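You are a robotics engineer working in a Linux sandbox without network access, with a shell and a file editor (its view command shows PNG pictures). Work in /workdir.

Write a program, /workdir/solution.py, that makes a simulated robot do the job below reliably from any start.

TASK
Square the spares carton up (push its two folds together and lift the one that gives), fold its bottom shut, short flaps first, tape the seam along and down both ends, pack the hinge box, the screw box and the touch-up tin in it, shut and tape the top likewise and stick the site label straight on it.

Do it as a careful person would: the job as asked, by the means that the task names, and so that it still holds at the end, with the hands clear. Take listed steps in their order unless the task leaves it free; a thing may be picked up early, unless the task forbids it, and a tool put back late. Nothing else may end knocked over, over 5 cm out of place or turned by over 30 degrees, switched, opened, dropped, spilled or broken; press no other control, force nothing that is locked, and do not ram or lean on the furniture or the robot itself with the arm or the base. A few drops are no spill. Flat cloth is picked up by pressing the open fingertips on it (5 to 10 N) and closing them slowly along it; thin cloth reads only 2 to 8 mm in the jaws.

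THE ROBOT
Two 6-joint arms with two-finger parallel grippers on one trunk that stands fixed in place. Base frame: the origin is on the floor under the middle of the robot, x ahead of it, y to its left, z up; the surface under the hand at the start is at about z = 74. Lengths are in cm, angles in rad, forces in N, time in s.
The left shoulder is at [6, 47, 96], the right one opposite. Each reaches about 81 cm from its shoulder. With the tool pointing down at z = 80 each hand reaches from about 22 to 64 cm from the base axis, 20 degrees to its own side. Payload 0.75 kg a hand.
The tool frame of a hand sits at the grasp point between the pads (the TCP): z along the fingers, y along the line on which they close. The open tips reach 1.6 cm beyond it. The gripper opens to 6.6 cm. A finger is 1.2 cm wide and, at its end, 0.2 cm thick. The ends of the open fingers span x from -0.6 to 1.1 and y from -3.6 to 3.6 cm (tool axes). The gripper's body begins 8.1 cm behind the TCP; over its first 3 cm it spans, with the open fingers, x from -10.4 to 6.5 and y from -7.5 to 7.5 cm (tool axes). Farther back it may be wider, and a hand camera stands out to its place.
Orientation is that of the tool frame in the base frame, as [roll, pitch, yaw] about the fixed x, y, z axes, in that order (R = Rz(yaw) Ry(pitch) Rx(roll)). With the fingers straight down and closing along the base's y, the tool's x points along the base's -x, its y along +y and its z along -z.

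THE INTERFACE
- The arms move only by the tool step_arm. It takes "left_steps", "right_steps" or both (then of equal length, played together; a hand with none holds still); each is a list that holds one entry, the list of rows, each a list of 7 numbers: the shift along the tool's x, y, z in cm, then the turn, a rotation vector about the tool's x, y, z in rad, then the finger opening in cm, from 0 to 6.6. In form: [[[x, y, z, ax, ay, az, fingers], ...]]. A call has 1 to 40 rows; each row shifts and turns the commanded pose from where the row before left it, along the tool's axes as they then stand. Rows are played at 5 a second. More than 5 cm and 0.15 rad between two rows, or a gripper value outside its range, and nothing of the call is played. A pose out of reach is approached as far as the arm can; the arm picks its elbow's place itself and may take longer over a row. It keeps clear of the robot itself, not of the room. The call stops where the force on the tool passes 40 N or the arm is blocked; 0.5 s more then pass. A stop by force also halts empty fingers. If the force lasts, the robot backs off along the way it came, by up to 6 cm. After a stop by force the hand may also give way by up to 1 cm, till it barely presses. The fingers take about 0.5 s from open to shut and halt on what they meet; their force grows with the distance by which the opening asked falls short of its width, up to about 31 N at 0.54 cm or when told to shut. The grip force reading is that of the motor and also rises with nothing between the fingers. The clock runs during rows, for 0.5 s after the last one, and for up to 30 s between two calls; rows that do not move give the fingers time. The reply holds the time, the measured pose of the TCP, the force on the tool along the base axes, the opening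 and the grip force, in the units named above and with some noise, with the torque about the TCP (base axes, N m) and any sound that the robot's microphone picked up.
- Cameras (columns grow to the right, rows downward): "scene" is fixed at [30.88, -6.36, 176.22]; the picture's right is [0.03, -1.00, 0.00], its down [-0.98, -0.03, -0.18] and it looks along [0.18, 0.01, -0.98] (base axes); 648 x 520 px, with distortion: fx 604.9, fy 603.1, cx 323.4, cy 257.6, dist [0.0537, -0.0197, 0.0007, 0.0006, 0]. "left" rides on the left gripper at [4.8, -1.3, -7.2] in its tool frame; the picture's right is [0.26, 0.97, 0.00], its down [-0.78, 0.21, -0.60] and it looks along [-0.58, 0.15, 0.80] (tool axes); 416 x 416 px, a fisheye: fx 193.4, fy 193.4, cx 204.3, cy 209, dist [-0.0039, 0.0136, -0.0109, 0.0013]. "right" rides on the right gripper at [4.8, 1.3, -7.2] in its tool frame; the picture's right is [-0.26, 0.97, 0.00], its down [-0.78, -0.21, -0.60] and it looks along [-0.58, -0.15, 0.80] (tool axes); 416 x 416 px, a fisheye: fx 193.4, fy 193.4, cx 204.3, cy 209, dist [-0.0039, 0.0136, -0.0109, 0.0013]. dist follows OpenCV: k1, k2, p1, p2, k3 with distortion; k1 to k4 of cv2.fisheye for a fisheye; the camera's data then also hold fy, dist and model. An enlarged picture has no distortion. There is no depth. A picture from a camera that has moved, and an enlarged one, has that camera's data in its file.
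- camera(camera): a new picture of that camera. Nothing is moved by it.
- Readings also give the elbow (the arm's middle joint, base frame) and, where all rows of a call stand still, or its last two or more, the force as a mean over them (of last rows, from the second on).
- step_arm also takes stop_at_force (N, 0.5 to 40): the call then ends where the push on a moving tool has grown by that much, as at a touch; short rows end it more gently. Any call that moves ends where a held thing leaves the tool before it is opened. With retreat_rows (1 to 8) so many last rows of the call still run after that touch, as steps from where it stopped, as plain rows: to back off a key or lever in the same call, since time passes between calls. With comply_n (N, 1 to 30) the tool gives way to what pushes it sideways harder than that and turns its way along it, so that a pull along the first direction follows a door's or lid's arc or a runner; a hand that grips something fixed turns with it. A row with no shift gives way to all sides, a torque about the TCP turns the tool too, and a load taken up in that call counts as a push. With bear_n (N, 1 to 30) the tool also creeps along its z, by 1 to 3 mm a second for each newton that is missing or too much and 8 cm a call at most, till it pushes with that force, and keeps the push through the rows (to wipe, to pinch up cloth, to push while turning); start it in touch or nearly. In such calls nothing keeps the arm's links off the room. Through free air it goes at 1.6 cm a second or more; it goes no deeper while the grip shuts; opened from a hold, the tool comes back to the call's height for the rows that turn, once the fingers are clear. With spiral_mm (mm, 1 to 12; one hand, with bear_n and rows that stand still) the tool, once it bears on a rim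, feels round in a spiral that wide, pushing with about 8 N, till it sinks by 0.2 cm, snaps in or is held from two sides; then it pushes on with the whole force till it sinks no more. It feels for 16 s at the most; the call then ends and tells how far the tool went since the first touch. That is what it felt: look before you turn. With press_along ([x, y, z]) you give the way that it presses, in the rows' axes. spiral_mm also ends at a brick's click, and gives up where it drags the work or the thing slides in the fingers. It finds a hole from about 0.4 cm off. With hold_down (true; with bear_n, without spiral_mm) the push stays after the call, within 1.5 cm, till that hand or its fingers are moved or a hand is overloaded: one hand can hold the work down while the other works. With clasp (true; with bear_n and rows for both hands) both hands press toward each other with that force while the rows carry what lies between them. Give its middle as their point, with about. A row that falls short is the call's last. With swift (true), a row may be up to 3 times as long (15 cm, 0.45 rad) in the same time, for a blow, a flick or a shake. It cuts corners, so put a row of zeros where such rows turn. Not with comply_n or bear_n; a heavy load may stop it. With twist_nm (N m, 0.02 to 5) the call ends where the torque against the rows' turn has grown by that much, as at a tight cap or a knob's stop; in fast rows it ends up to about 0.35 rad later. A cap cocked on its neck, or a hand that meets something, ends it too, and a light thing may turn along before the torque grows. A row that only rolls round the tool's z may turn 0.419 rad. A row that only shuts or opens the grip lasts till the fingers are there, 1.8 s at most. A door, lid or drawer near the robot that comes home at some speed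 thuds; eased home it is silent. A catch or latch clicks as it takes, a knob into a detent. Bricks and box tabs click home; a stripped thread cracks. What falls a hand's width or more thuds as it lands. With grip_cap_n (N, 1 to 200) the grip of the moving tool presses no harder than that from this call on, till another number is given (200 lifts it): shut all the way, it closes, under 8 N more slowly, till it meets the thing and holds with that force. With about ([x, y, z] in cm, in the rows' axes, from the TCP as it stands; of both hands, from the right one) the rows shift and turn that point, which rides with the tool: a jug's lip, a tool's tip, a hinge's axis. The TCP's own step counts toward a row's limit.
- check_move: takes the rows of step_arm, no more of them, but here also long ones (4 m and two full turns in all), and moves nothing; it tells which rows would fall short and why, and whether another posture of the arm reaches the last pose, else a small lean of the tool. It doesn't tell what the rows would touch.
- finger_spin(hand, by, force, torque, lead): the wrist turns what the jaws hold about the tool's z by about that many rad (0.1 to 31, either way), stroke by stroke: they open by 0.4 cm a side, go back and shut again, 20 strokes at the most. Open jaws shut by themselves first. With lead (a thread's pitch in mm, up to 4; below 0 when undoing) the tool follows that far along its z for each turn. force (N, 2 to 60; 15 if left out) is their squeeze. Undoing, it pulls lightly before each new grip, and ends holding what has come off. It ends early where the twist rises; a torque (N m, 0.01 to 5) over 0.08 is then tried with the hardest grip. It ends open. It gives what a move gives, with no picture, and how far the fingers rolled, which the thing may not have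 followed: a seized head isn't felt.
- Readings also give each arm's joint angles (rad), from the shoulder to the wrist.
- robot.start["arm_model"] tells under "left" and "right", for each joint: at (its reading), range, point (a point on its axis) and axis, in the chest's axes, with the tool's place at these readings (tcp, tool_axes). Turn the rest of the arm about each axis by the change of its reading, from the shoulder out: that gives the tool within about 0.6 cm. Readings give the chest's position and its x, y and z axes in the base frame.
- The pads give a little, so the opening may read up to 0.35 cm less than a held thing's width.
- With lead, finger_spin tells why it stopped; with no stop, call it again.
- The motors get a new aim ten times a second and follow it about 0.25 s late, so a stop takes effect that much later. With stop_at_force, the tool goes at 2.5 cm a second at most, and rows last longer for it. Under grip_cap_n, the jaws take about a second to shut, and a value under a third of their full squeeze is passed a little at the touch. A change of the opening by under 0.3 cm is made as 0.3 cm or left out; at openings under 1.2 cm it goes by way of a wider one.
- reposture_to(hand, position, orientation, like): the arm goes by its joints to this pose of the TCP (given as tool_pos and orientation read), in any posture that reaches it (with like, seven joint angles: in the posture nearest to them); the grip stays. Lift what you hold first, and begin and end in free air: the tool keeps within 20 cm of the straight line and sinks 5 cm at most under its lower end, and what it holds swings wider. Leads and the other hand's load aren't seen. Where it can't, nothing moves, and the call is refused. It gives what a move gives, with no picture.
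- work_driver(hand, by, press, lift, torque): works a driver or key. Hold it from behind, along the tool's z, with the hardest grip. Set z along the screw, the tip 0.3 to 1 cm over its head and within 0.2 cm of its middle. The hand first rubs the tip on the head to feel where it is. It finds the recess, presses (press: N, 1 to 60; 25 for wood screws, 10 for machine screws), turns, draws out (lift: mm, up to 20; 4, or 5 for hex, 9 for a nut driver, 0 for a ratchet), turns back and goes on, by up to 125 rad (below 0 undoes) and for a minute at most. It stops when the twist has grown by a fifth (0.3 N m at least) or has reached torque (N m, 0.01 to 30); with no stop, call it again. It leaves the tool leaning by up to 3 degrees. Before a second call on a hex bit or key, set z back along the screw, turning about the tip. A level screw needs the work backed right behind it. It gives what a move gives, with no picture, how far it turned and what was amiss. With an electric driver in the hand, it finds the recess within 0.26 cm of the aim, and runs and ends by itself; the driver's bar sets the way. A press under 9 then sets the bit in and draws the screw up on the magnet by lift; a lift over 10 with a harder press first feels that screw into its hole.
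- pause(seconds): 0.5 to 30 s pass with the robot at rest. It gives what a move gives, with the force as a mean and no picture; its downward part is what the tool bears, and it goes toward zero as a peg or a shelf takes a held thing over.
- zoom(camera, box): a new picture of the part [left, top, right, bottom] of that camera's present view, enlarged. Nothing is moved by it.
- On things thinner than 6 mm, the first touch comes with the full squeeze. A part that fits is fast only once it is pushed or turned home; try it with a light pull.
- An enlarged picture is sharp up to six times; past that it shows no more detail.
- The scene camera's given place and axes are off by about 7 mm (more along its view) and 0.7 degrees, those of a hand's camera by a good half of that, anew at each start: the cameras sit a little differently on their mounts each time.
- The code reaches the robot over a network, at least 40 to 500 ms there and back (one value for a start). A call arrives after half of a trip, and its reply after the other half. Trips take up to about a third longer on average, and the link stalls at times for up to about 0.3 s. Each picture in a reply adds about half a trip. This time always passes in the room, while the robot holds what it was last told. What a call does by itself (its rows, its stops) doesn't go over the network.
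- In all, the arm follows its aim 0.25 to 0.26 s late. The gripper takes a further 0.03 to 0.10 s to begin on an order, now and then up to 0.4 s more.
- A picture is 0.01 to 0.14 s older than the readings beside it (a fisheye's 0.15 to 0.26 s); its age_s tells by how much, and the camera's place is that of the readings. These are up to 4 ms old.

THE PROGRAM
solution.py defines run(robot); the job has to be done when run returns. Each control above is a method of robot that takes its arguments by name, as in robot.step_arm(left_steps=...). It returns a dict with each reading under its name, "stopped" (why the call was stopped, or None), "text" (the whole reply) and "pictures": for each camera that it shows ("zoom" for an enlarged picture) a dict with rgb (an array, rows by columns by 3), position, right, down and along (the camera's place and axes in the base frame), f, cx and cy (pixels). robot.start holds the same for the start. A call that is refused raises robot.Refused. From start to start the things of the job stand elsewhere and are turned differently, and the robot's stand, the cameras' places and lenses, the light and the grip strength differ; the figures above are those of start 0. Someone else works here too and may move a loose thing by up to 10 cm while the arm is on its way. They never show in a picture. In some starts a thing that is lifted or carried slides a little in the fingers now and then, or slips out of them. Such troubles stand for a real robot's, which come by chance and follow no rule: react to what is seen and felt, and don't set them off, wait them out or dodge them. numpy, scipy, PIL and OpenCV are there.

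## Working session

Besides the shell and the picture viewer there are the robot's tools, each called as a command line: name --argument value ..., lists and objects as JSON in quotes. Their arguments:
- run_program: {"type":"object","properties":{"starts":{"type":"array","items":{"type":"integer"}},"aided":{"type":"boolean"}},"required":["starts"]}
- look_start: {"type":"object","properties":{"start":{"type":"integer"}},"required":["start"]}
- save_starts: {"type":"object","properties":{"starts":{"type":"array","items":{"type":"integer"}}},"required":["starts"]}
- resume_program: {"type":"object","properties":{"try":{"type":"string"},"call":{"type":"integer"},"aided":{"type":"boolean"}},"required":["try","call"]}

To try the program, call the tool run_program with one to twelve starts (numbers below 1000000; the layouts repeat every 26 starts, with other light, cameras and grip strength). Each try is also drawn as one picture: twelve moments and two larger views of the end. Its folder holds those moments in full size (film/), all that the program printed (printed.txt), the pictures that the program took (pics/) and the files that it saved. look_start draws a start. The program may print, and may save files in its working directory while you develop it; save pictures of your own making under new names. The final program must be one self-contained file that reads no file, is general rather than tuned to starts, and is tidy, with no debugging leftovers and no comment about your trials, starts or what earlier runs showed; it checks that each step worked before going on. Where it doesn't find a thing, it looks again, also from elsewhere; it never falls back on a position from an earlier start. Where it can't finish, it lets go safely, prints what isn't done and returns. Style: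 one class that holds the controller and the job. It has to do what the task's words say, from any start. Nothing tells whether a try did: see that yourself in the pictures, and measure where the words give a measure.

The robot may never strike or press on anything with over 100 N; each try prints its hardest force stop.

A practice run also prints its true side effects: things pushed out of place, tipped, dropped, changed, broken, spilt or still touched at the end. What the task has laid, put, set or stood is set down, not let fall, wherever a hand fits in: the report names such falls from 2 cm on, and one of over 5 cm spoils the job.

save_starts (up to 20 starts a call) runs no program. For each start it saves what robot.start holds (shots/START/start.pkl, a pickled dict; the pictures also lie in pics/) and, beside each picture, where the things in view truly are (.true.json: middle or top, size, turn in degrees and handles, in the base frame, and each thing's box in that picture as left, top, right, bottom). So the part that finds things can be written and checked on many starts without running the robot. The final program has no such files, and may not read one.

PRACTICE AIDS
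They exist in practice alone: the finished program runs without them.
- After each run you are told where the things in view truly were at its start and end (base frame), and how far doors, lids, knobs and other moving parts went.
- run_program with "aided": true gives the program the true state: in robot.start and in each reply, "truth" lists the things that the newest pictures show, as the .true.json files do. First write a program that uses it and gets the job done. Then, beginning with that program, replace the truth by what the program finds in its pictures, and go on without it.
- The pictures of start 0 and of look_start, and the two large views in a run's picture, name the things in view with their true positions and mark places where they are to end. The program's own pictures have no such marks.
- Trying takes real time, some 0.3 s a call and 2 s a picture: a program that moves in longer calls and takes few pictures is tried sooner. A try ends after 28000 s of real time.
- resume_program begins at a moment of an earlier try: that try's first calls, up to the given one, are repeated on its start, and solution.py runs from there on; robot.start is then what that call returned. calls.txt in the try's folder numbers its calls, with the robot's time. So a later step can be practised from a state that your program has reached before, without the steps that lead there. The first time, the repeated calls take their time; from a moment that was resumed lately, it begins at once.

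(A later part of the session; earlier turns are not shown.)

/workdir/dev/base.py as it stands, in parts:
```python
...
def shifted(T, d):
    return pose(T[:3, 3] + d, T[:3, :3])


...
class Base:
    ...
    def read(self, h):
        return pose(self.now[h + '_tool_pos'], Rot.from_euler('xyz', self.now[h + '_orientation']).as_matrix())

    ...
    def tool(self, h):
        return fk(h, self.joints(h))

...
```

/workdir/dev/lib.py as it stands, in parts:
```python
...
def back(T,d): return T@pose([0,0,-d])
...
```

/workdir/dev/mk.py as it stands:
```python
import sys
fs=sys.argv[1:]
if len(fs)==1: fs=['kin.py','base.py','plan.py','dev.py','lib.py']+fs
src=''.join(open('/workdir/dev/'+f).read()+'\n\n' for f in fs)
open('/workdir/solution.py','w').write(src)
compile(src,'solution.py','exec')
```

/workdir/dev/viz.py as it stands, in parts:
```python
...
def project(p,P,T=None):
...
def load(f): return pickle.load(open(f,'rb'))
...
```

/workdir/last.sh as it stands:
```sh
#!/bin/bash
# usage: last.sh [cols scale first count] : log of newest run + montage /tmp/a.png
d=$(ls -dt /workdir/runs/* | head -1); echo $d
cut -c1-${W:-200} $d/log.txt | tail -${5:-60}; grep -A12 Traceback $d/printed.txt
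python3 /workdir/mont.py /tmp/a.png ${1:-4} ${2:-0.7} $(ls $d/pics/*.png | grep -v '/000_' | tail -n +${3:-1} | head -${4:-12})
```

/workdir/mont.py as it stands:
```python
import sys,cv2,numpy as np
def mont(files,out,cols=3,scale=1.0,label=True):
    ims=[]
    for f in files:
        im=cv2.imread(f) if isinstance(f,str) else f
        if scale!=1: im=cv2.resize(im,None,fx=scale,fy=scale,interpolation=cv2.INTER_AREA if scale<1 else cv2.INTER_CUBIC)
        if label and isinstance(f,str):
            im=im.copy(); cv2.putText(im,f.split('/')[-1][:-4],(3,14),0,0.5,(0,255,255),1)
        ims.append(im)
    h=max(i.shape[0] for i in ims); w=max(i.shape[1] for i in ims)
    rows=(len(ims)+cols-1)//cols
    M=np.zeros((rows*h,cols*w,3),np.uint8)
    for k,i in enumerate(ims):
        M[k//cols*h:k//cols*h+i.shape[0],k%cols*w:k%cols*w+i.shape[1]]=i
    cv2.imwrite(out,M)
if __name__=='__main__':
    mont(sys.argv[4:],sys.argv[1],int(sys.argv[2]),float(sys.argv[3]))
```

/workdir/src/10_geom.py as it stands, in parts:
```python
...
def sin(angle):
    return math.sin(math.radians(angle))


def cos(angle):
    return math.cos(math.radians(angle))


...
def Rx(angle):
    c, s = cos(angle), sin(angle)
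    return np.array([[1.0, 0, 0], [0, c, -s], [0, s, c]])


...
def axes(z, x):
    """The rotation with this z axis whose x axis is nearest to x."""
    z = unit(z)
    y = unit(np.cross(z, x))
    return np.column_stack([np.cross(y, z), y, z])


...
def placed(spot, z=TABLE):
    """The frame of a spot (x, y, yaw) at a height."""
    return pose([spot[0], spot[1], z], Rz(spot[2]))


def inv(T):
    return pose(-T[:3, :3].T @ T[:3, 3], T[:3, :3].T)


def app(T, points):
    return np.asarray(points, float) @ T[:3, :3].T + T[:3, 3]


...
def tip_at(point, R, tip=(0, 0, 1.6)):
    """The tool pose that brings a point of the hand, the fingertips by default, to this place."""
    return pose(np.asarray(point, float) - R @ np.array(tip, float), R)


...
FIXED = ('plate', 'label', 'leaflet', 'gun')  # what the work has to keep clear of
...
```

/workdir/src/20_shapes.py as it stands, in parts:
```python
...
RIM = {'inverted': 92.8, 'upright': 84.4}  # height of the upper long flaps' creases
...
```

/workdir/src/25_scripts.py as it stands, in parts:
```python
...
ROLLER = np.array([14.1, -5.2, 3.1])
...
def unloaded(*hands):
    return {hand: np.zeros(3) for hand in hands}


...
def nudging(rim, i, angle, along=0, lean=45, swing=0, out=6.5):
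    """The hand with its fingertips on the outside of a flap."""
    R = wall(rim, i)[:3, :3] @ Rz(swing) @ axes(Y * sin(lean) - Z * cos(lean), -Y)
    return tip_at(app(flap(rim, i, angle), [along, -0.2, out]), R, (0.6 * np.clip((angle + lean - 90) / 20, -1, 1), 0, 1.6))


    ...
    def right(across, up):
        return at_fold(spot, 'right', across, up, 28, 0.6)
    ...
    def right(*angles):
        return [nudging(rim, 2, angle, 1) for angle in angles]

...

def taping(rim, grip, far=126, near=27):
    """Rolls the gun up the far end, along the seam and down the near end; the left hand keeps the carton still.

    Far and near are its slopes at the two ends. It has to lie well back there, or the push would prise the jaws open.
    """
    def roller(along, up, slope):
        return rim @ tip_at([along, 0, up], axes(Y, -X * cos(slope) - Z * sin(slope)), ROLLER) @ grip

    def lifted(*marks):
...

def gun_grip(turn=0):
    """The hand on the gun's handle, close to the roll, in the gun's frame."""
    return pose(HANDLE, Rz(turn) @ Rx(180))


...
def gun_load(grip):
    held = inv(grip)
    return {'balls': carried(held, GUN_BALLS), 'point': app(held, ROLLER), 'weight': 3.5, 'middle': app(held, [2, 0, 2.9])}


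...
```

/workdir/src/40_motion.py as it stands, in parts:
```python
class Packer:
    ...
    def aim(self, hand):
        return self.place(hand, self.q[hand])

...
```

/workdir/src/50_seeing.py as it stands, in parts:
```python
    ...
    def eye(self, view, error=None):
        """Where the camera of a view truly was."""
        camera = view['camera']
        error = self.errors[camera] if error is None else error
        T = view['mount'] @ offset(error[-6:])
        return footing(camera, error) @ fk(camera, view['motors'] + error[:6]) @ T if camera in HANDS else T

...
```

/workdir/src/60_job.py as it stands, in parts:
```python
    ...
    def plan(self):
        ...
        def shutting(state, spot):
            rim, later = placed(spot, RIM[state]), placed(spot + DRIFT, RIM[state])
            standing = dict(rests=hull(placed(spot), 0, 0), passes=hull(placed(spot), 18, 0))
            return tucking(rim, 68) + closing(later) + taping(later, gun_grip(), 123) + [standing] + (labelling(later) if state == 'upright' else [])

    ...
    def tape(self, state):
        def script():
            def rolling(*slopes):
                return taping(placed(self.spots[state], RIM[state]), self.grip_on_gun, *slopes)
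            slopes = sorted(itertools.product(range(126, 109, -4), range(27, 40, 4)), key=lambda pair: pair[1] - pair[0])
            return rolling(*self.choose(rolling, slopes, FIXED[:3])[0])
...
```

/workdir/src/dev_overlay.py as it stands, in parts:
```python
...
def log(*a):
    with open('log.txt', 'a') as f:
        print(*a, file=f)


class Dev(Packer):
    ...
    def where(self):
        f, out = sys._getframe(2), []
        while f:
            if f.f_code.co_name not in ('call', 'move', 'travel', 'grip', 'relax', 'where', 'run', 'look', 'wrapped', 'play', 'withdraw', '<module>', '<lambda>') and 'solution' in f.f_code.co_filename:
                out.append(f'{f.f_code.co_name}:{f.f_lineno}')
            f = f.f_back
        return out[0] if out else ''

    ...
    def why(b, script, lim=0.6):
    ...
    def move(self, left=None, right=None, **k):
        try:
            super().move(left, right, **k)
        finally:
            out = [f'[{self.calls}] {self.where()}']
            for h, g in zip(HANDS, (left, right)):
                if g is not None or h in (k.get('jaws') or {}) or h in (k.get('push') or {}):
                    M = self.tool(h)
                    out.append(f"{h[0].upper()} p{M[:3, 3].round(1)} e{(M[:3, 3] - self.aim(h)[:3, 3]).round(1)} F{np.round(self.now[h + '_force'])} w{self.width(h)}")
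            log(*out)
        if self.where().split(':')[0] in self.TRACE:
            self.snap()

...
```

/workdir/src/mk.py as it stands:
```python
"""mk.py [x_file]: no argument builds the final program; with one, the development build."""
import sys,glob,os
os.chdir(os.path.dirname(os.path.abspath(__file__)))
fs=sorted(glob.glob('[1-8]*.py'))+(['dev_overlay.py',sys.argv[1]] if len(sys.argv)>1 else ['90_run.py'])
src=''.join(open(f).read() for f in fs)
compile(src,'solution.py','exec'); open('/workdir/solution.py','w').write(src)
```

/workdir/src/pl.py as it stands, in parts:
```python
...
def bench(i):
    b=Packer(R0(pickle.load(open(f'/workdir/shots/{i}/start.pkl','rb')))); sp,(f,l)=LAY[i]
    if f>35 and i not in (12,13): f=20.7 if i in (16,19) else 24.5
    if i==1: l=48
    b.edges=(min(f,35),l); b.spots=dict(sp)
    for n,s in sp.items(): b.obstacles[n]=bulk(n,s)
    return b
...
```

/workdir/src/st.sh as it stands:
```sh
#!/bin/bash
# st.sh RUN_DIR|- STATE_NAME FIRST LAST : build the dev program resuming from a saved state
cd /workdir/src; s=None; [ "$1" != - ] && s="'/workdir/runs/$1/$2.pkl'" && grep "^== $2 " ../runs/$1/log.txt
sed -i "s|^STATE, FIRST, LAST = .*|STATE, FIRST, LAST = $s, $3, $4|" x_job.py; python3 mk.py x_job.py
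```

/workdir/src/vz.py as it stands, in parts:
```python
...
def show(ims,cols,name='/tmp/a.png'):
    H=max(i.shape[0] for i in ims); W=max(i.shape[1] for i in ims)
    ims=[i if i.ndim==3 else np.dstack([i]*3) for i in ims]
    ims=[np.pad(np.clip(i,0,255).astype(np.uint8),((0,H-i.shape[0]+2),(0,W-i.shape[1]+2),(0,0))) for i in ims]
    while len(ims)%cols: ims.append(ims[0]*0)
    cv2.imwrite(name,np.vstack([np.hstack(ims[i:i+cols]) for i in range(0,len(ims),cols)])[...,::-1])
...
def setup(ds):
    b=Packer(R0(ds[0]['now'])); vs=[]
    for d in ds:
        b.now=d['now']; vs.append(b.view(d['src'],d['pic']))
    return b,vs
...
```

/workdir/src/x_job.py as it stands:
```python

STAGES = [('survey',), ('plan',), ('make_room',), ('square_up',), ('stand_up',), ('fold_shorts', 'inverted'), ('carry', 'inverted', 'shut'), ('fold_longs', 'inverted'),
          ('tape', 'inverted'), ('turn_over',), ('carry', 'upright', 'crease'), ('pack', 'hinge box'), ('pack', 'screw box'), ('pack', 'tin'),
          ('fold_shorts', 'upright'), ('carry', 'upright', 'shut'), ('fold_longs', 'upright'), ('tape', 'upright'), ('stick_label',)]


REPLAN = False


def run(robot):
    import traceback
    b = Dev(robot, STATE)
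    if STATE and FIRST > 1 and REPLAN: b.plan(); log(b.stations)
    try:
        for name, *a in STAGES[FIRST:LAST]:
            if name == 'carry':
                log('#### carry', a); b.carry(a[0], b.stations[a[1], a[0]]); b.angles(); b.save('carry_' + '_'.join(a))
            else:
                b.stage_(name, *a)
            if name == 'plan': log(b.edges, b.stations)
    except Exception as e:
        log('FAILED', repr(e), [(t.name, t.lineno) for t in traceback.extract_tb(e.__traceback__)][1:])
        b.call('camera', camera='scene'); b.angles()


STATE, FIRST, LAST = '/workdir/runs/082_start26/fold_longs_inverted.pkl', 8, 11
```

```bash
cd /workdir; W=150 ./last.sh 3 0.6 1 6 90
```

```text
/workdir/runs/084_start26
#### tape ('inverted',) t=430 cpu=1
[191] hover:1549 R p[ 47.8 -55.   86.3] e[-0.3 -0.2 -0. ] F[-6.  1.  1.] w5.48
  find gun  share [0.71 0.71] [ 51.5 -52.8   5.6] true [ 50.9 -53.3   5. ]
[193] take_gun:1657 R p[ 48.2 -54.7  76.1] e[ 0.   0.2 -0.2] F[ 0. -0.  1.] w5.48
[194] take_gun:1657 R p[ 48.3 -54.6  76.1] e[ 0.1  0.3 -0.2] F[ 1. -1.  6.] w2.21
[195] take_gun:1662 R p[ 46.7 -54.3  87.2] e[0.2 0.4 0. ] F[ 7. -4. -9.] w2.18
[196] tape:1690 R p[ 41.4 -35.5 122. ] e[ 0.1  0.2 -0.5] F[ 5.  1. -0.] w2.18
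[198] tape:1690 R p[ 66.3 -22.6  99. ] e[-0.3  0.2 -1.4] F[-9. -1. -3.] w2.18
  slip [0.61 0.61 0.61 0.61 0.57 0.13] roller [ 0.24  0.   -0.24] swing 1.9
  gun in hand (age 0): centre [-0.3  0.1  0. ] handle [-0.4  0.1 -0.1] pivot -0.7
[201] tape:1692 R p[ 66.  -22.2 101.1] e[ 0.1 -0.1 -0.3] F[ 7.  1. -8.] w2.18
[202] tape:1692 R p[ 66.5 -22.5 100.5] e[-0.  -0.1  0.4] F[-10.  -2.  -3.] w2.18
[203] tape:1692 R p[ 66.4 -22.   99.6] e[-0.1  0.4 -0.1] F[ 5. -3. -2.] w2.18
[204] tape:1692 R p[ 66.3 -21.9 100.8] e[-0.2  0.5 -0.3] F[ 5. -3. -9.] w2.2
  NOTE 205 heard: rip
[205] coax:1255 R p[ 66.2 -21.5 100.8] e[-0.3  0.9 -0.2] F[15. -1. -7.] w2.24
[206] tape:1692 R p[ 66.  -21.2 102.9] e[-0.4  1.2 -0.1] F[ 9. -1. -9.] w2.26
  NOTE 207 heard: rip
[207] coax:1255 R p[ 66.  -21.4 102.9] e[-0.4  1.  -0.1] F[16. -1. -7.] w2.27
  NOTE 208 heard: rip
[208] tape:1692 R p[ 66.  -21.3 104.7] e[-0.5  1.1 -0.3] F[ 4. -2. -9.] w2.27
[209] tape:1692 R p[ 58.8 -17.9 112. ] e[ 0.   0.1 -0.3] F[ 9.  3. -4.] w2.18
  NOTE 210 heard: rip
[210] tape:1692 R p[ 58.7 -18.1 111.6] e[ 0.1 -0.2  0.3] F[3. 1. 8.] w2.18
  NOTE 211 heard: rip
[211] tape:1692 R p[ 56.2 -17.  112. ] e[ 0.3 -0.6  0.3] F[8. 2. 3.] w2.18
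  NOTE 212 heard: rip
[212] tape:1692 R p[ 53.5 -15.3 112.2] e[ 0.3 -0.4  0.3] F[7. 2. 3.] w2.18
  NOTE 213 heard: rip
[213] tape:1692 R p[ 50.8 -13.7 112.4] e[ 0.3 -0.4  0.3] F[7. 2. 4.] w2.18
  NOTE 214 heard: rip
[214] tape:1692 R p[ 48.3 -12.3 112.5] e[ 0.4 -0.5  0.3] F[4. 1. 4.] w2.18
[215] tape:1692 L p[37.9 -6.8 94.7] e[-0.6 -0.   0. ] F[-5.  6.  5.] w4.54
[216] tape:1692 L p[44.3 -2.7 98.6] e[0.3 0.3 0. ] F[-8.  7. -1.] w0.0
[217] tape:1692 L p[44.1 -3.  94.7] e[0.1 0.  0.1] F[2. 0. 5.] w0.0
[218] tape:1692 L p[44.2 -2.9 94.6] e[0.1 0.1 0.1] F[-4.  2. 24.] w0.0
  NOTE 219 heard: rip
[219] tape:1692 R p[ 45.  -10.3 112.5] e[ 0.2 -0.3  0.2] F[4. 2. 4.] w2.18
  NOTE 220 heard: rip
[220] tape:1692 R p[ 41.9  -8.4 112.4] e[ 0.3 -0.2  0.1] F[7. 3. 4.] w2.18
[221] tape:1692 R p[ 38.8  -6.7 112. ] e[ 0.3 -0.2 -0. ] F[5. 3. 3.] w2.18
  NOTE 222 heard: rip
[222] coax:1255 R p[ 38.2  -6.2 112. ] e[-0.2  0.2  0. ] F[-0.  1. 11.] w2.18
[223] tape:1692 R p[ 35.6  -4.9 111.5] e[ 0.2 -0.2 -0.1] F[4. 3. 3.] w2.18
  NOTE 224 heard: rip
[224] coax:1255 R p[ 35.2  -4.4 111.5] e[-0.1  0.2 -0.1] F[-1.  1.  9.] w2.18
[225] tape:1692 R p[ 32.6  -3.  110.7] e[ 0.3 -0.1 -0.4] F[ 2. -0.  6.] w2.18
  NOTE 226 heard: rip
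[226] coax:1255 R p[ 32.3  -2.8 110.7] e[ 0.   0.1 -0.4] F[-0.  2.  9.] w2.18
[227] tape:1692 R p[ 29.5  -1.3 109.9] e[ 0.3 -0.1 -0.5] F[2. 0. 6.] w2.18
  NOTE 228 heard: rip
[228] coax:1255 R p[ 29.3  -1.1 110. ] e[ 0.   0.  -0.5] F[1. 1. 8.] w2.18
[229] tape:1692 R p[ 26.5   0.5 109. ] e[ 0.3 -0.  -0.7] F[-0. -5.  3.] w2.18
  NOTE 230 heard: rip
[230] coax:1255 R p[ 26.    0.7 109.2] e[-0.3  0.2 -0.5] F[1. 1. 6.] w2.18
[231] tape:1692 R p[ 19.2   4.8 102.5] e[ 0.3  0.1 -0.7] F[-0.  1. -2.] w2.18
  NOTE 232 heard: rip
[232] tape:1692 R p[ 20.2   4.2 102.5] e[ 0.5 -0.1 -0.5] F[-4.  9. -6.] w2.3
  NOTE 233 heard: rip
[233] tape:1692 R p[ 21.    3.8 101.3] e[ 0.7 -0.1 -0.4] F[-4.  4.  0.] w2.32
[234] tape:1692 R p[ 22.1   3.2 100.5] e[ 0.9 -0.2 -0.4] F[-6.  3.  0.] w2.33
[235] coax:1255 R p[ 22.3   3.1 100.2] e[ 1.1 -0.3 -0.6] F[-5.  8. -5.] w2.36
[236] coax:1255 R p[ 21.9   2.2 100.3] e[ 1.3 -0.3 -0.5] F[-4.  9. -7.] w2.38
[237] coax:1255 R p[ 23.    4.1 100.2] e[ 1.3 -0.3 -0.6] F[-5.  8. -6.] w2.38
[238] coax:1255 R p[ 22.8   2.9 100.7] e[ 1.6 -0.5 -0.2] F[-5. 11. -7.] w2.44
[239] coax:1255 R p[ 21.8   0.9 100.5] e[ 1.7 -0.5 -0.4] F[ -4.  10. -10.] w2.44
[240] coax:1255 R p[ 23.9   4.8 100. ] e[ 1.7 -0.5 -0.8] F[-5.  8. -7.] w2.45
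FAILED RuntimeError('the tape does not take') [('stage_', 1845), ('tape', 1692), ('play', 1780), ('play', 1244), ('coax', 1257)]
       T bbf=90 fbf=90 lbf=90 rbf=90 btf=4 ltf=0 bw=89 lw=91 rw=91 | spares [39.3, -18.1, 87.6] y-31.0 t90 | inside [43.7, -10.6, 92.1] y-31.0 tNone
```

```bash
cd /workdir; ls runs/084_start26 runs/084_start26/film runs/084_start26/pics; tail -3 runs/084_start26/calls.txt | cut -c1-300; grep -n "tape\|rip" dev/e3[3-9].py | head -20
```

```text
runs/084_start26:
calls.txt
dump
film
film.png
log.txt
pics
printed.txt
solution.py

runs/084_start26/film:
00_0s.png
01_26s.png
02_61s.png
03_91s.png
04_132s.png
05_168s.png
06_197s.png
07_252s.png
08_321s.png
09_408s.png
10_462s.png
11_540s.png

runs/084_start26/pics:
226_scene.json
226_scene.png
229_right.json
229_right.png
237_right.json
237_right.png
238_scene.json
238_scene.png
281_scene.json
281_scene.png
239 536.5 s step_arm
240 539.7 s step_arm
241 539.8 s camera
dev/e33.py:4:    def look(tag): gunlog(b,K,tag); b.st(tag); b.zoom_at([40,-12,93],44); b.angles(('red tape gun',))
dev/e33.py:5:    def go(ps,speed=4): b.move(right=[taper(K,e,z,a,1.5) for e,z,a,F in ps],push={'right':[F+3.5*Z for e,z,a,F in ps]},speed=speed); gunlog(b,K,f'a{ps[-1][2]}')
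dev/e34.py:9:    b.grip('right',0,grip_cap_n=200); b.st('gripped','r'); b.zoom_at([50,-53,78],40); b.angles(('red tape gun',))
dev/e34.py:11:    b.move(right=shifted(T,18*Z),speed=8); b.st('lifted','r'); b.zoom_at([50,-53,88],50); b.log(b.things['red tape gun']); b.pic('right')
dev/e35.py:5:    def go(ps,speed=4): b.move(right=[taper0(K,e,z,a) for e,z,a,F in ps],push={'right':[F for e,z,a,F in ps]},speed=speed); gunlog0(b,K,f'a{ps[-1][2]} f{np.linalg.norm(ps[-1][3]):.0f}')
dev/e35.py:8:    b.travel('right',b.posture('right',taper0(K,-16,-7,90),flip=True)); look('behind'); b.pic('right')
dev/e36.py:5:    def go(ps,speed=4): b.move(right=[taper0(K,e,z,a) for e,z,a,F in ps],push={'right':[F for e,z,a,F in ps]},speed=speed); gunlog0(b,K,f'a{ps[-1][2]} f{np.linalg.norm(ps[-1][3]):.0f}')
dev/e37.py:5:    def go(ps,speed=4): b.move(right=[taper0(K,e,z,a) for e,z,a,F in ps],push={'right':[F for e,z,a,F in ps]},speed=speed); gunlog0(b,K,f'a{ps[-1][2]} f{np.linalg.norm(ps[-1][3]):.0f}')
dev/e38.py:4:    def look(tag): b.st(tag); b.pic(); b.angles(('red tape gun',))
dev/e38.py:7:    b.travel('right',shifted(T,10*Z)); b.move(right=shifted(T,0.3*Z),speed=6); drop_gun(b); b.move(right=T); b.grip('right',5.5); b.move(right=shifted(T,10*Z)); look('gun back'); K=true_rim(b)
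```

View /workdir/runs/084_start26/film.png

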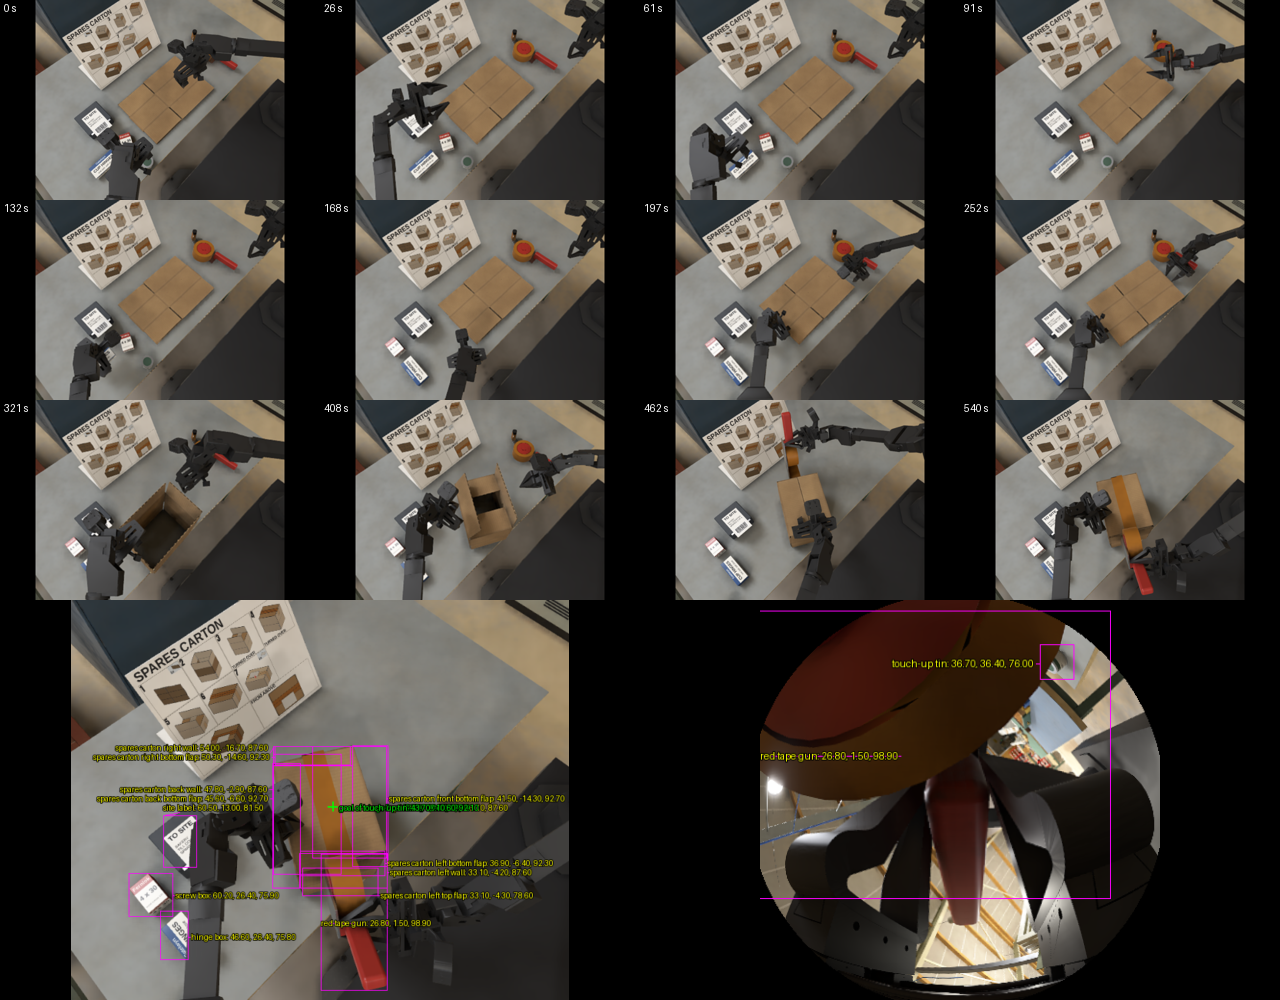

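```bash
cd /workdir/src; python3 - <<'E'
s=open('25_scripts.py').read()
old=s[s.index("def taping("):s.index("def gun_grip(")]
new='''def taping(rim, grip, far=126, near=20, tilt=0):
    """Rolls the gun up the far end, along the seam and down the near end; the left hand keeps the carton still.

    Far and near are its slopes at the two ends. It has to lie well back there, or the push would prise the jaws open.
    Tilt raises the wrist at the near end.
    """
    def roller(along, up, slope, tilt=0):
        return rim @ tip_at([along, 0, up], Rx(tilt) @ axes(Y, -X * cos(slope) - Z * sin(slope)), ROLLER) @ grip

    def lifted(*marks):
        return dict(right=[roller(*mark) for mark in marks], push=unloaded('right'), speed=6)

    def pressed(force, marks, sound='rip'):
        return [dict(right=roller(*mark), push={'right': rim[:3, :3] @ force}, speed=5, sound=sound) for mark in marks]

    def seam(first, last):
        return pressed(-9 * Z, [(along, 1.4, np.interp(along, (-11, -3, 11), (98, 84, 48))) for along in range(first, last + 1, 2)])
    hold = nudging(rim, 3, 90, 3, swing=10, out=2.5)
    return [dict(right=roller(-16, -6, far - 12), free=True, load=gun_load(grip)),
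            dict(lifted((-14.4, -5.2, far - 3)), settle=['right']),
            *pressed(8 * X, [(-13.6, up, far) for up in (-5, -3, -1)]),
            lifted((-13.9, -1, far - 2), (-14, 2.2, 110), (-11.2, 2.4, 98)),
            *seam(-11, -3),
            dict(push=unloaded('left')),
            dict(left=shifted(hold, 4 * Z), jaws={'left': 0}, free=True), dict(left=hold, speed=8),
            dict(push={'left': -26 * Z}),
            *seam(-1, 11),
            lifted((11.2, 1.8, 48), (14.4, 2, 35), (14.6, -0.8, near, tilt / 3)),
            *pressed(-7 * X, [(13.6, -depth, near, tilt * (depth + 1) / 6) for depth in (1, 3, 5)]),
            dict(lifted((13.9, -5, near, tilt), (17, -3, 42), (21, 0, 55), (19, 4, 62)), sound='snap'),
            dict(push=unloaded('left')), dict(left=back(hold, 7))]


'''
s=s.replace(old,new)
open('25_scripts.py','w').write(s)
s=open('dev_overlay.py').read()
s=s.replace("""            log(*out)
        if self.where()""","""            if self.load['right']['weight'] > 3 and right is not None:
                st = 'upright' if 'upright' in self.spots else 'inverted'; K = inv(placed(self.spots[st], RIM[st]))
                G = K @ self.tool('right') @ inv(self.grip_on_gun)
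                out.append(f"roller {app(G, ROLLER).round(1)} aim {app(K @ self.aim('right') @ inv(self.grip_on_gun), ROLLER).round(1)} s{math.degrees(math.atan2(-G[2, 0], -G[0, 0])):.0f}")
            log(*out)
        if self.where()""")
open('dev_overlay.py','w').write(s)
E
cat > /tmp/t3.py <<'E'
exec(open('/workdir/src/pl.py').read())
b=bench(0); del b.obstacles['gun']
for st in RIM:
  for sp in ([43.5,-10.5,150],[45,-10,160]):
    for near in (12,20,26):
      for tilt in (0,10,20):
        print(st,sp,near,tilt,why(b,taping(placed(sp,RIM[st]),gun_grip(),123,near,tilt),FIXED,0.9))
E
python3 /tmp/t3.py
```

```text
inverted [43.5, -10.5, 150] 12 0 
inverted [43.5, -10.5, 150] 12 10 
inverted [43.5, -10.5, 150] 12 20 
inverted [43.5, -10.5, 150] 20 0 
inverted [43.5, -10.5, 150] 20 10 
inverted [43.5, -10.5, 150] 20 20 
inverted [43.5, -10.5, 150] 26 0 
inverted [43.5, -10.5, 150] 26 10 
inverted [43.5, -10.5, 150] 26 20 
inverted [45, -10, 160] 12 0 r0strength=-3.8 r1strength=-4.3 r2strength=-4.3 r3strength=-4.3 r4strength=-4.3 r5strength=-4.1
inverted [45, -10, 160] 12 10 r0strength=-3.8 r1strength=-4.3 r2strength=-4.3 r3strength=-4.3 r4strength=-4.3 r5strength=-4.1
inverted [45, -10, 160] 12 20 r0strength=-3.8 r1strength=-4.3 r2strength=-4.3 r3strength=-4.3 r4strength=-4.3 r5strength=-4.1
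inverted [45, -10, 160] 20 0 r0strength=-3.8 r1strength=-4.3 r2strength=-4.3 r3strength=-4.3 r4strength=-4.3 r5strength=-4.1
inverted [45, -10, 160] 20 10 r0strength=-3.8 r1strength=-4.3 r2strength=-4.3 r3strength=-4.3 r4strength=-4.3 r5strength=-4.1
inverted [45, -10, 160] 20 20 r0strength=-3.8 r1strength=-4.3 r2strength=-4.3 r3strength=-4.3 r4strength=-4.3 r5strength=-4.1
inverted [45, -10, 160] 26 0 r0strength=-3.8 r1strength=-4.3 r2strength=-4.3 r3strength=-4.3 r4strength=-4.3 r5strength=-4.1
inverted [45, -10, 160] 26 10 r0strength=-3.8 r1strength=-4.3 r2strength=-4.3 r3strength=-4.3 r4strength=-4.3 r5strength=-4.1
inverted [45, -10, 160] 26 20 r0strength=-3.8 r1strength=-4.3 r2strength=-4.3 r3strength=-4.3 r4strength=-4.3 r5strength=-4.1
upright [43.5, -10.5, 150] 12 0 r22plate#14=-0.7 r23plate#14=-0.9 r24plate#14=-2.9 r25plate#14=-4.9 r26plate#14=-4.9
upright [43.5, -10.5, 150] 12 10 r22plate#14=-0.2 r23plate#14=-0.4 r24plate#14=-1.9 r25plate#4=-3.7 r26plate#4=-3.7
upright [43.5, -10.5, 150] 12 20 r22plate#14=0.3 r23plate#14=0.1 r24plate#4=-1.5 r25plate#4=-3.0 r26plate#4=-3.0
upright [43.5, -10.5, 150] 20 0 r24plate#14=-0.5 r25plate#14=-2.5 r26plate#14=-2.5
upright [43.5, -10.5, 150] 20 10 r24plate#14=0.5 r25plate#4=-1.2 r26plate#4=-1.2
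upright [43.5, -10.5, 150] 20 20 r25plate#4=-0.6 r26plate#4=-0.6
upright [43.5, -10.5, 150] 26 0 r25plate#14=-0.7 r26plate#14=-0.7
upright [43.5, -10.5, 150] 26 10 r25plate#4=0.6 r26plate#4=0.6
upright [43.5, -10.5, 150] 26 20 
upright [45, -10, 160] 12 0 r0strength=-3.8 r1strength=-4.3 r2strength=-4.3 r3strength=-4.3 r4strength=-4.3 r5strength=-4.1 r22plate#14=-0.7 r23plate#14=-0.9 r24plate#14=-2.9 r25plate#14=-4.9 r26plate#14=-4.9
upright [45, -10, 160] 12 10 r0strength=-3.8 r1strength=-4.3 r2strength=-4.3 r3strength=-4.3 r4strength=-4.3 r5strength=-4.1 r22plate#14=-0.2 r23plate#14=-0.4 r24plate#14=-1.9 r25plate#4=-3.7 r26plate#4=-3.7
upright [45, -10, 160] 12 20 r0strength=-3.8 r1strength=-4.3 r2strength=-4.3 r3strength=-4.3 r4strength=-4.3 r5strength=-4.1 r22plate#14=0.3 r23plate#14=0.1 r24plate#4=-1.5 r25plate#4=-3.0 r26plate#4=-3.0
upright [45, -10, 160] 20 0 r0strength=-3.8 r1strength=-4.3 r2strength=-4.3 r3strength=-4.3 r4strength=-4.3 r5strength=-4.1 r24plate#14=-0.5 r25plate#14=-2.5 r26plate#14=-2.5
upright [45, -10, 160] 20 10 r0strength=-3.8 r1strength=-4.3 r2strength=-4.3 r3strength=-4.3 r4strength=-4.3 r5strength=-4.1 r24plate#14=0.5 r25plate#4=-1.2 r26plate#4=-1.2
upright [45, -10, 160] 20 20 r0strength=-3.8 r1strength=-4.3 r2strength=-4.3 r3strength=-4.3 r4strength=-4.3 r5strength=-4.1 r25plate#4=-0.6 r26plate#4=-0.6
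upright [45, -10, 160] 26 0 r0strength=-3.8 r1strength=-4.3 r2strength=-4.3 r3strength=-4.3 r4strength=-4.3 r5strength=-4.1 r25plate#14=-0.7 r26plate#14=-0.7
upright [45, -10, 160] 26 10 r0strength=-3.8 r1strength=-4.3 r2strength=-4.3 r3strength=-4.3 r4strength=-4.3 r5strength=-4.1 r25plate#4=0.6 r26plate#4=0.6
upright [45, -10, 160] 26 20 r0strength=-3.8 r1strength=-4.3 r2strength=-4.3 r3strength=-4.3 r4strength=-4.3 r5strength=-4.1
```

```bash
cd /workdir/src; python3 - <<'E'
s=open('25_scripts.py').read()
s=s.replace("def taping(rim, grip, far=126, near=20, tilt=0):","def taping(rim, grip, far, near):")
s=s.replace("""    Tilt raises the wrist at the near end.
""","")
s=s.replace("""    hold = nudging(rim, 3, 90, 3, swing=10, out=2.5)
""","""
    def end(along, depth):
        slope = max(15, near - 3 * (5 - depth))
        return along, -depth, slope, min(16, 1.3 * (slope - 15))
    hold = nudging(rim, 3, 90, 3, swing=10, out=2.5)
""")
s=s.replace("(14.6, -0.8, near, tilt / 3)),","end(14.6, 0.8)),")
s=s.replace("[(13.6, -depth, near, tilt * (depth + 1) / 6) for depth in (1, 3, 5)]","[end(13.6, depth) for depth in (1, 3, 5)]")
s=s.replace("lifted((13.9, -5, near, tilt), (17","lifted(end(13.9, 5), (17")
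open('25_scripts.py','w').write(s)
s=open('60_job.py').read()
s=s.replace("taping(later, gun_grip(), 123)","taping(later, gun_grip(), 123, 28)")
s=s.replace("range(27, 40, 4))","range(27, 34, 3))")
open('60_job.py','w').write(s)
E
./st.sh 082_start26 fold_longs_inverted 8 11
```

```text
== fold_longs_inverted call 189 t 430
```

resume_program --try "082_start26" --call 189 --aided true

```text
start 26: the program ran to its end; ended at 525 s after 44 calls; force stops 0; side effects: site carton back bottom is still touched; site tape gun is still touched; picture: runs/085_start26/film.png
truly, at the start (base frame, cm): spares carton middle [50.0, -11.5, 74.2], turned -90.0 degrees; hinge box middle [45.9, 22.0, 75.8], turned -91.0 degrees; spares carton inside top [45.5, -11.5, 82.8], turned -90.0 degrees; screw box middle [46.3, 9.3, 75.9], turned -115.0 degrees; touch-up tin middle [33.6, 8.6, 76.0], turned -113.0 degrees; site label middle [60.5, 13.0, 81.5], turned -90.0 degrees; spares carton back bottom flap middle [40.6, -28.5, 75.2], turned to 0.0 degrees (shut 90.0, open 0.0); spares carton back wall middle [50.0, -28.5, 75.2], turned to 178.0 degrees (shut 90.0, open 0.0); spares carton front bottom flap middle [40.6, -11.5, 74.2], turned to 0.0 degrees (shut 90.0, open 0.0); spares carton left bottom flap middle [41.0, -8.0, 74.9], turned to 0.0 degrees (shut 90.0, open 0.0); spares carton left wall middle [50.0, -8.0, 74.9], turned to 2.0 degrees (shut 90.0, open 0.0); spares carton back top flap middle [59.4, -28.5, 75.2], turned to 0.0 degrees (shut 90.0, open 0.0); spares carton front top flap middle [59.4, -11.5, 74.2], turned to 0.0 degrees (shut 90.0, open 0.0); spares carton left top flap middle [59.0, -8.0, 74.9], turned to 0.0 degrees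 (shut 90.0, open 0.0); label feeder middle [63.1, 13.0, 77.7], turned -90.0 degrees; red tape gun middle [50.9, -53.3, 76.9], turned 5.0 degrees
truly, at the end (base frame, cm): spares carton middle [39.2, -18.4, 87.6], turned -31.0 degrees; hinge box middle [46.6, 26.4, 75.8], turned 0.0 degrees; spares carton inside top [43.6, -10.9, 92.1], turned -31.0 degrees; screw box middle [60.2, 26.4, 75.9], turned -90.0 degrees; touch-up tin middle [36.7, 36.4, 76.0], turned -113.0 degrees; site label middle [60.5, 13.0, 81.5], turned -90.0 degrees; spares carton back bottom flap middle [45.5, -7.0, 92.7], turned to 90.3 degrees (shut 90.0, open 0.0); red tape gun middle [26.6, 5.1, 97.1], turned -40.0 degrees; spares carton back wall middle [47.8, -3.3, 87.6], turned to 88.7 degrees (shut 90.0, open 0.0); spares carton left bottom flap middle [36.8, -6.7, 92.3], turned to 90.0 degrees (shut 90.0, open 0.0); spares carton front bottom flap middle [41.4, -14.7, 92.7], turned to 90.2 degrees (shut 90.0, open 0.0); spares carton left wall middle [33.0, -4.6, 87.6], turned to 91.3 degrees (shut 90.0, open 0.0); spares carton right bottom flap middle [50.2, -14.9, 92.3], turned to 90.0 degrees (shut 90.0, open 0.0); spares carton back top flap middle [47.7, -3.4, 78.3], turned to 2.0 degrees (shut 90.0, open 0.0); spares carton right wall middle [53.9, -17.1, 87.6], turned to 91.3 degrees (shut 90.0, open 0.0); spares carton left top flap middle [33.0, -4.6, 78.7], turned to 0.1 degrees (shut 90.0, open 0.0)
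truly, parts that move: spares carton back bottom flap turns from 90 (shut) to 0 (open) degrees: 0 at the start, 0 to 90.3 on the way, 90.3 at the end; spares carton back wall turns from 90 (shut) to 0 (open) degrees: 178 at the start, 88.7 to 178 on the way, 88.7 at the end; spares carton front bottom flap turns from 90 (shut) to 0 (open) degrees: 0 at the start, 0 to 90.3 on the way, 90.2 at the end; spares carton left bottom flap turns from 90 (shut) to 0 (open) degrees: 0 at the start, 0 to 90 on the way, 90 at the end; spares carton left wall turns from 90 (shut) to 0 (open) degrees: 2 at the start, 2 to 91.3 on the way, 91.3 at the end; spares carton back top flap turns from 90 (shut) to 0 (open) degrees: 0 at the start, 0 to 2.6 on the way, 2 at the end; spares carton front top flap turns from 90 (shut) to 0 (open) degrees: 0 at the start, -0.4 to 0 on the way, -0.4 at the end; spares carton left top flap turns from 90 (shut) to 0 (open) degrees: 0 at the start, 0 to 0.1 on the way, 0.1 at the end
```

```bash
cd /workdir; W=170 ./last.sh 3 0.6 1 6 110 | sed 's/R p\[[^]]*\] e\[[^]]*\] \(.*roller\)/\1/' | tail -n +9
```

```text
[198] tape:1694 F[-9. -1. -2.] w2.18 roller [-15.4   0.2  -7.3] aim [-16.  -0.  -6.] s115
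  slip [0.57 0.57 0.57 0.59 0.59 0.19] roller [ 0.25  0.   -0.27] swing 1.7
  gun in hand (age 0): centre [-0.3  0.2  0.1] handle [-0.3  0.1 -0.1] pivot -1.1
[201] tape:1696 F[ 17.   4. -12.] w2.18 roller [-16.1   0.1  -7.5] aim [-16.  -0.  -6.] s111
[202] tape:1696 F[-6. -0. -5.] w2.18 roller [-14.5   0.1  -4.4] aim [-14.4   0.   -5.2] s119
  NOTE 203 heard: rip
[203] tape:1696 F[ 6. -3. -2.] w2.22 roller [-13.   -0.3  -4.2] aim [-13.6   0.   -5. ] s122
  NOTE 204 heard: rip
[204] tape:1696 F[ 5. -3. -8.] w2.24 roller [-12.7  -0.3  -2.3] aim [-13.6   0.   -3. ] s122
  NOTE 205 heard: rip
[205] tape:1696 F[ 6. -2. -9.] w2.26 roller [-12.6  -0.2  -0.5] aim [-13.6   0.   -1. ] s122
[206] tape:1696 F[10.  3. -5.] w2.18 roller [-11.1   0.    2.8] aim [-11.2   0.    2.4] s97
  NOTE 207 heard: rip
[207] tape:1696 F[ 1. -0.  6.] w2.18 roller [-11.3   0.1   1.5] aim [-11.    0.    1.4] s96
  NOTE 208 heard: rip
[208] tape:1696 F[8. 2. 1.] w2.18 roller [-9.8  0.4  1.4] aim [-9.  -0.   1.4] s92
  NOTE 209 heard: rip
[209] tape:1696 F[8. 2. 1.] w2.18 roller [-7.7  0.4  1.4] aim [-7.  -0.   1.4] s89
  NOTE 210 heard: rip
[210] tape:1696 F[7. 2. 2.] w2.18 roller [-5.8  0.4  1.4] aim [-5.   0.   1.4] s85
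  NOTE 211 heard: rip
[211] tape:1696 F[5. 2. 1.] w2.18 roller [-3.6  0.4  1.4] aim [-3.  -0.   1.4] s82
[212] tape:1696 L p[37.9 -6.8 94.7] e[-0.6 -0.1  0. ] F[-5.  6.  6.] w4.54
[213] tape:1696 L p[44.4 -2.7 98.6] e[0.3 0.3 0. ] F[-10.   8.  -2.] w0.0
[214] tape:1696 L p[44.2 -3.1 94.7] e[ 0.2 -0.1  0.1] F[ 4. -2.  5.] w0.0
[215] tape:1696 L p[43.9 -3.  94.6] e[-0.1 -0.   0.1] F[-1.  1. 29.] w0.0
  NOTE 216 heard: rip
[216] tape:1696 F[6. 4. 2.] w2.18 roller [-1.5  0.4  1.4] aim [-1.   0.   1.4] s77
  NOTE 217 heard: rip
[217] tape:1696 F[6. 3. 2.] w2.18 roller [0.4 0.4 1.4] aim [1.  0.  1.4] s72
  NOTE 218 heard: rip
[218] tape:1696 F[5. 3. 2.] w2.18 roller [2.4 0.4 1.4] aim [3.  0.  1.4] s67
  NOTE 219 heard: rip
[219] tape:1696 F[5. 4. 2.] w2.18 roller [4.4 0.5 1.3] aim [ 5.  -0.   1.4] s61
  NOTE 220 heard: rip
[220] tape:1696 F[ 1. -0.  4.] w2.18 roller [6.9 0.4 1.3] aim [ 7.  -0.   1.4] s57
  NOTE 221 heard: rip
[221] tape:1696 F[1. 0. 6.] w2.18 roller [8.4 0.3 1.2] aim [9.  0.  1.4] s51
  NOTE 222 heard: rip
[222] tape:1696 F[ 0. -5.  1.] w2.18 roller [10.5  0.3  1. ] aim [11.   0.   1.4] s46
[223] tape:1696 F[ 1. -5. -2.] w2.18 roller [14.3 -0.1 -0.8] aim [14.6  0.  -0.8] s13
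  NOTE 224 heard: rip
[224] tape:1696 F[-7. 10. -8.] w2.18 roller [13.5 -0.2 -0.8] aim [13.6 -0.  -1. ] s13
  NOTE 225 heard: rip
[225] tape:1696 F[-5.  5. -9.] w2.26 roller [13.1 -0.1 -2.6] aim [13.6 -0.  -3. ] s19
[226] tape:1696 F[-6. -1. -5.] w2.26 roller [12.8 -0.2 -4.8] aim [13.6  0.  -5. ] s25
[227] coax:1259 F[-5. 10. -6.] w2.36 roller [12.1 -0.2 -4.7] aim [13.6  0.  -5. ] s23
[228] coax:1259 F[-4. 11. -7.] w2.35 roller [12.   1.  -4.4] aim [13.6  1.1 -4.7] s23
[229] coax:1259 F[-5. 10. -6.] w2.36 roller [12.  -1.2 -5.1] aim [13.6 -1.1 -5.3] s23
[230] coax:1259 F[-4. 11. -7.] w2.39 roller [11.7 -0.2 -4.4] aim [13.6  0.  -5. ] s23
[231] coax:1259 F[-4. 11. -7.] w2.39 roller [11.8  2.  -3.9] aim [13.6  2.1 -4.4] s23
[232] coax:1259 F[-5. 10. -7.] w2.38 roller [11.8 -2.3 -5.3] aim [13.6 -2.1 -5.6] s23
FAILED RuntimeError('the tape does not take') [('stage_', 1853), ('tape', 1696), ('play', 1784), ('play', 1248), ('coax', 1261)]
       T bbf=90 fbf=90 lbf=90 rbf=90 btf=2 ltf=0 bw=89 lw=91 rw=91 | spares [39.2, -18.4, 87.6] y-31.0 t90 | inside [43.6, -10.9, 92.1] y-31.0 tNone
```

```bash
cd /workdir/src; sed -n 20,32p vz.py; ls ../runs/085_start26/dump ../runs/061_start26/dump | head -50 | tr '\n' ' '; cat > /tmp/t4.py <<'E'
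exec(open('/workdir/src/vz.py').read())
st=pickle.load(open('/workdir/runs/082_start26/fold_longs_inverted.pkl','rb'))
ims=[]
for f in sorted(glob.glob('/workdir/runs/061_start26/dump/*right.pkl'))[-1:]+sorted(glob.glob('/workdir/runs/085_start26/dump/*right.pkl'))[:1]:
    d=pickle.load(open(f,'rb')); b,vs=setup([d]); b.errors=st['errors']; v=vs[0]
    for z in (0.3,5.5):
        xs,ys=np.meshgrid(np.arange(-3,18,0.04),np.arange(8,-8,-0.04)); P=app(placed(st['spots']['gun']),np.dstack([xs,ys,0*xs+z]))
        px=project(v['picture'],b.eye(v),P).astype(np.float32)
        im=cv2.remap(v['picture']['rgb'],px[...,0],px[...,1],cv2.INTER_CUBIC); im=(255*(im/255.)**0.6).astype(np.uint8)
        cv2.circle(im,(int(17.1/.04),int(13.2/.04)),30,(0,255,0)); cv2.circle(im,(int(16/.04),int(9.9/.04)),3,(0,255,0)); cv2.circle(im,(int(6.65/.04),int(7.1/.04)),137,(0,255,0)); ims.append(im)
show(ims,2)
E
python3 /tmp/t4.py
```

```text
def truths(things):
    o={}
    for n,k,dy in (('flat','spares carton',90),('hinge box','hinge box',0),('screw box','screw box',90),('tin','touch-up tin',0),('gun','red tape gun',0),('label','site label',90)):
        if k in things: t=things[k]; o[n]=np.array([*t['centre'][:2],wrap(t['yaw']+dy)],float)
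    return o
def draw(b,v,spots,reach=0.4,scale=1,crop=None):
    im=cv2.resize(v['picture']['rgb'],None,fx=scale,fy=scale,interpolation=cv2.INTER_CUBIC); eye=b.eye(v)
    for n,s in spots.items():
        parts=shape(n,s); i,l,f,nn,c=outline(v,eye,parts,reach)
        if len(i):
            for p,q in zip(project(v['picture'],eye,placed_points(parts,i,l)),f):
                cv2.circle(im,tuple(int(round(a)) for a in (q+.5)*scale-.5),0 if scale<2 else 1,(255,0,255),-1); cv2.circle(im,tuple(int(round(a)) for a in (p+.5)*scale-.5),0 if scale<2 else 1,(0,255,0),-1)
    return im
../runs/061_start26/dump: 0005_scene.pkl 0007_left.pkl 0009_left.pkl 0011_left.pkl 0013_left.pkl 0015_left.pkl 0017_left.pkl 0019_left.pkl 0021_left.pkl 0024_left.pkl 0026_left.pkl 0028_left.pkl 0031_right.pkl 0033_right.pkl 0035_right.pkl 0037_right.pkl 0039_right.pkl 0041_right.pkl 0043_right.pkl 0045_right.pkl 0047_right.pkl 0049_right.pkl 0051_scene.pkl 0053_left.pkl 0062_left.pkl 0064_left.pkl 0073_left.pkl 0075_left.pkl 0084_left.pkl 0085_scene.pkl 0095_scene.pkl 0096_scene.pkl 0104_scene.pkl  ../runs/085_start26/dump: 0192_right.pkl 0199_right.pkl 0200_scene.pkl 0233_scene.pkl 
```

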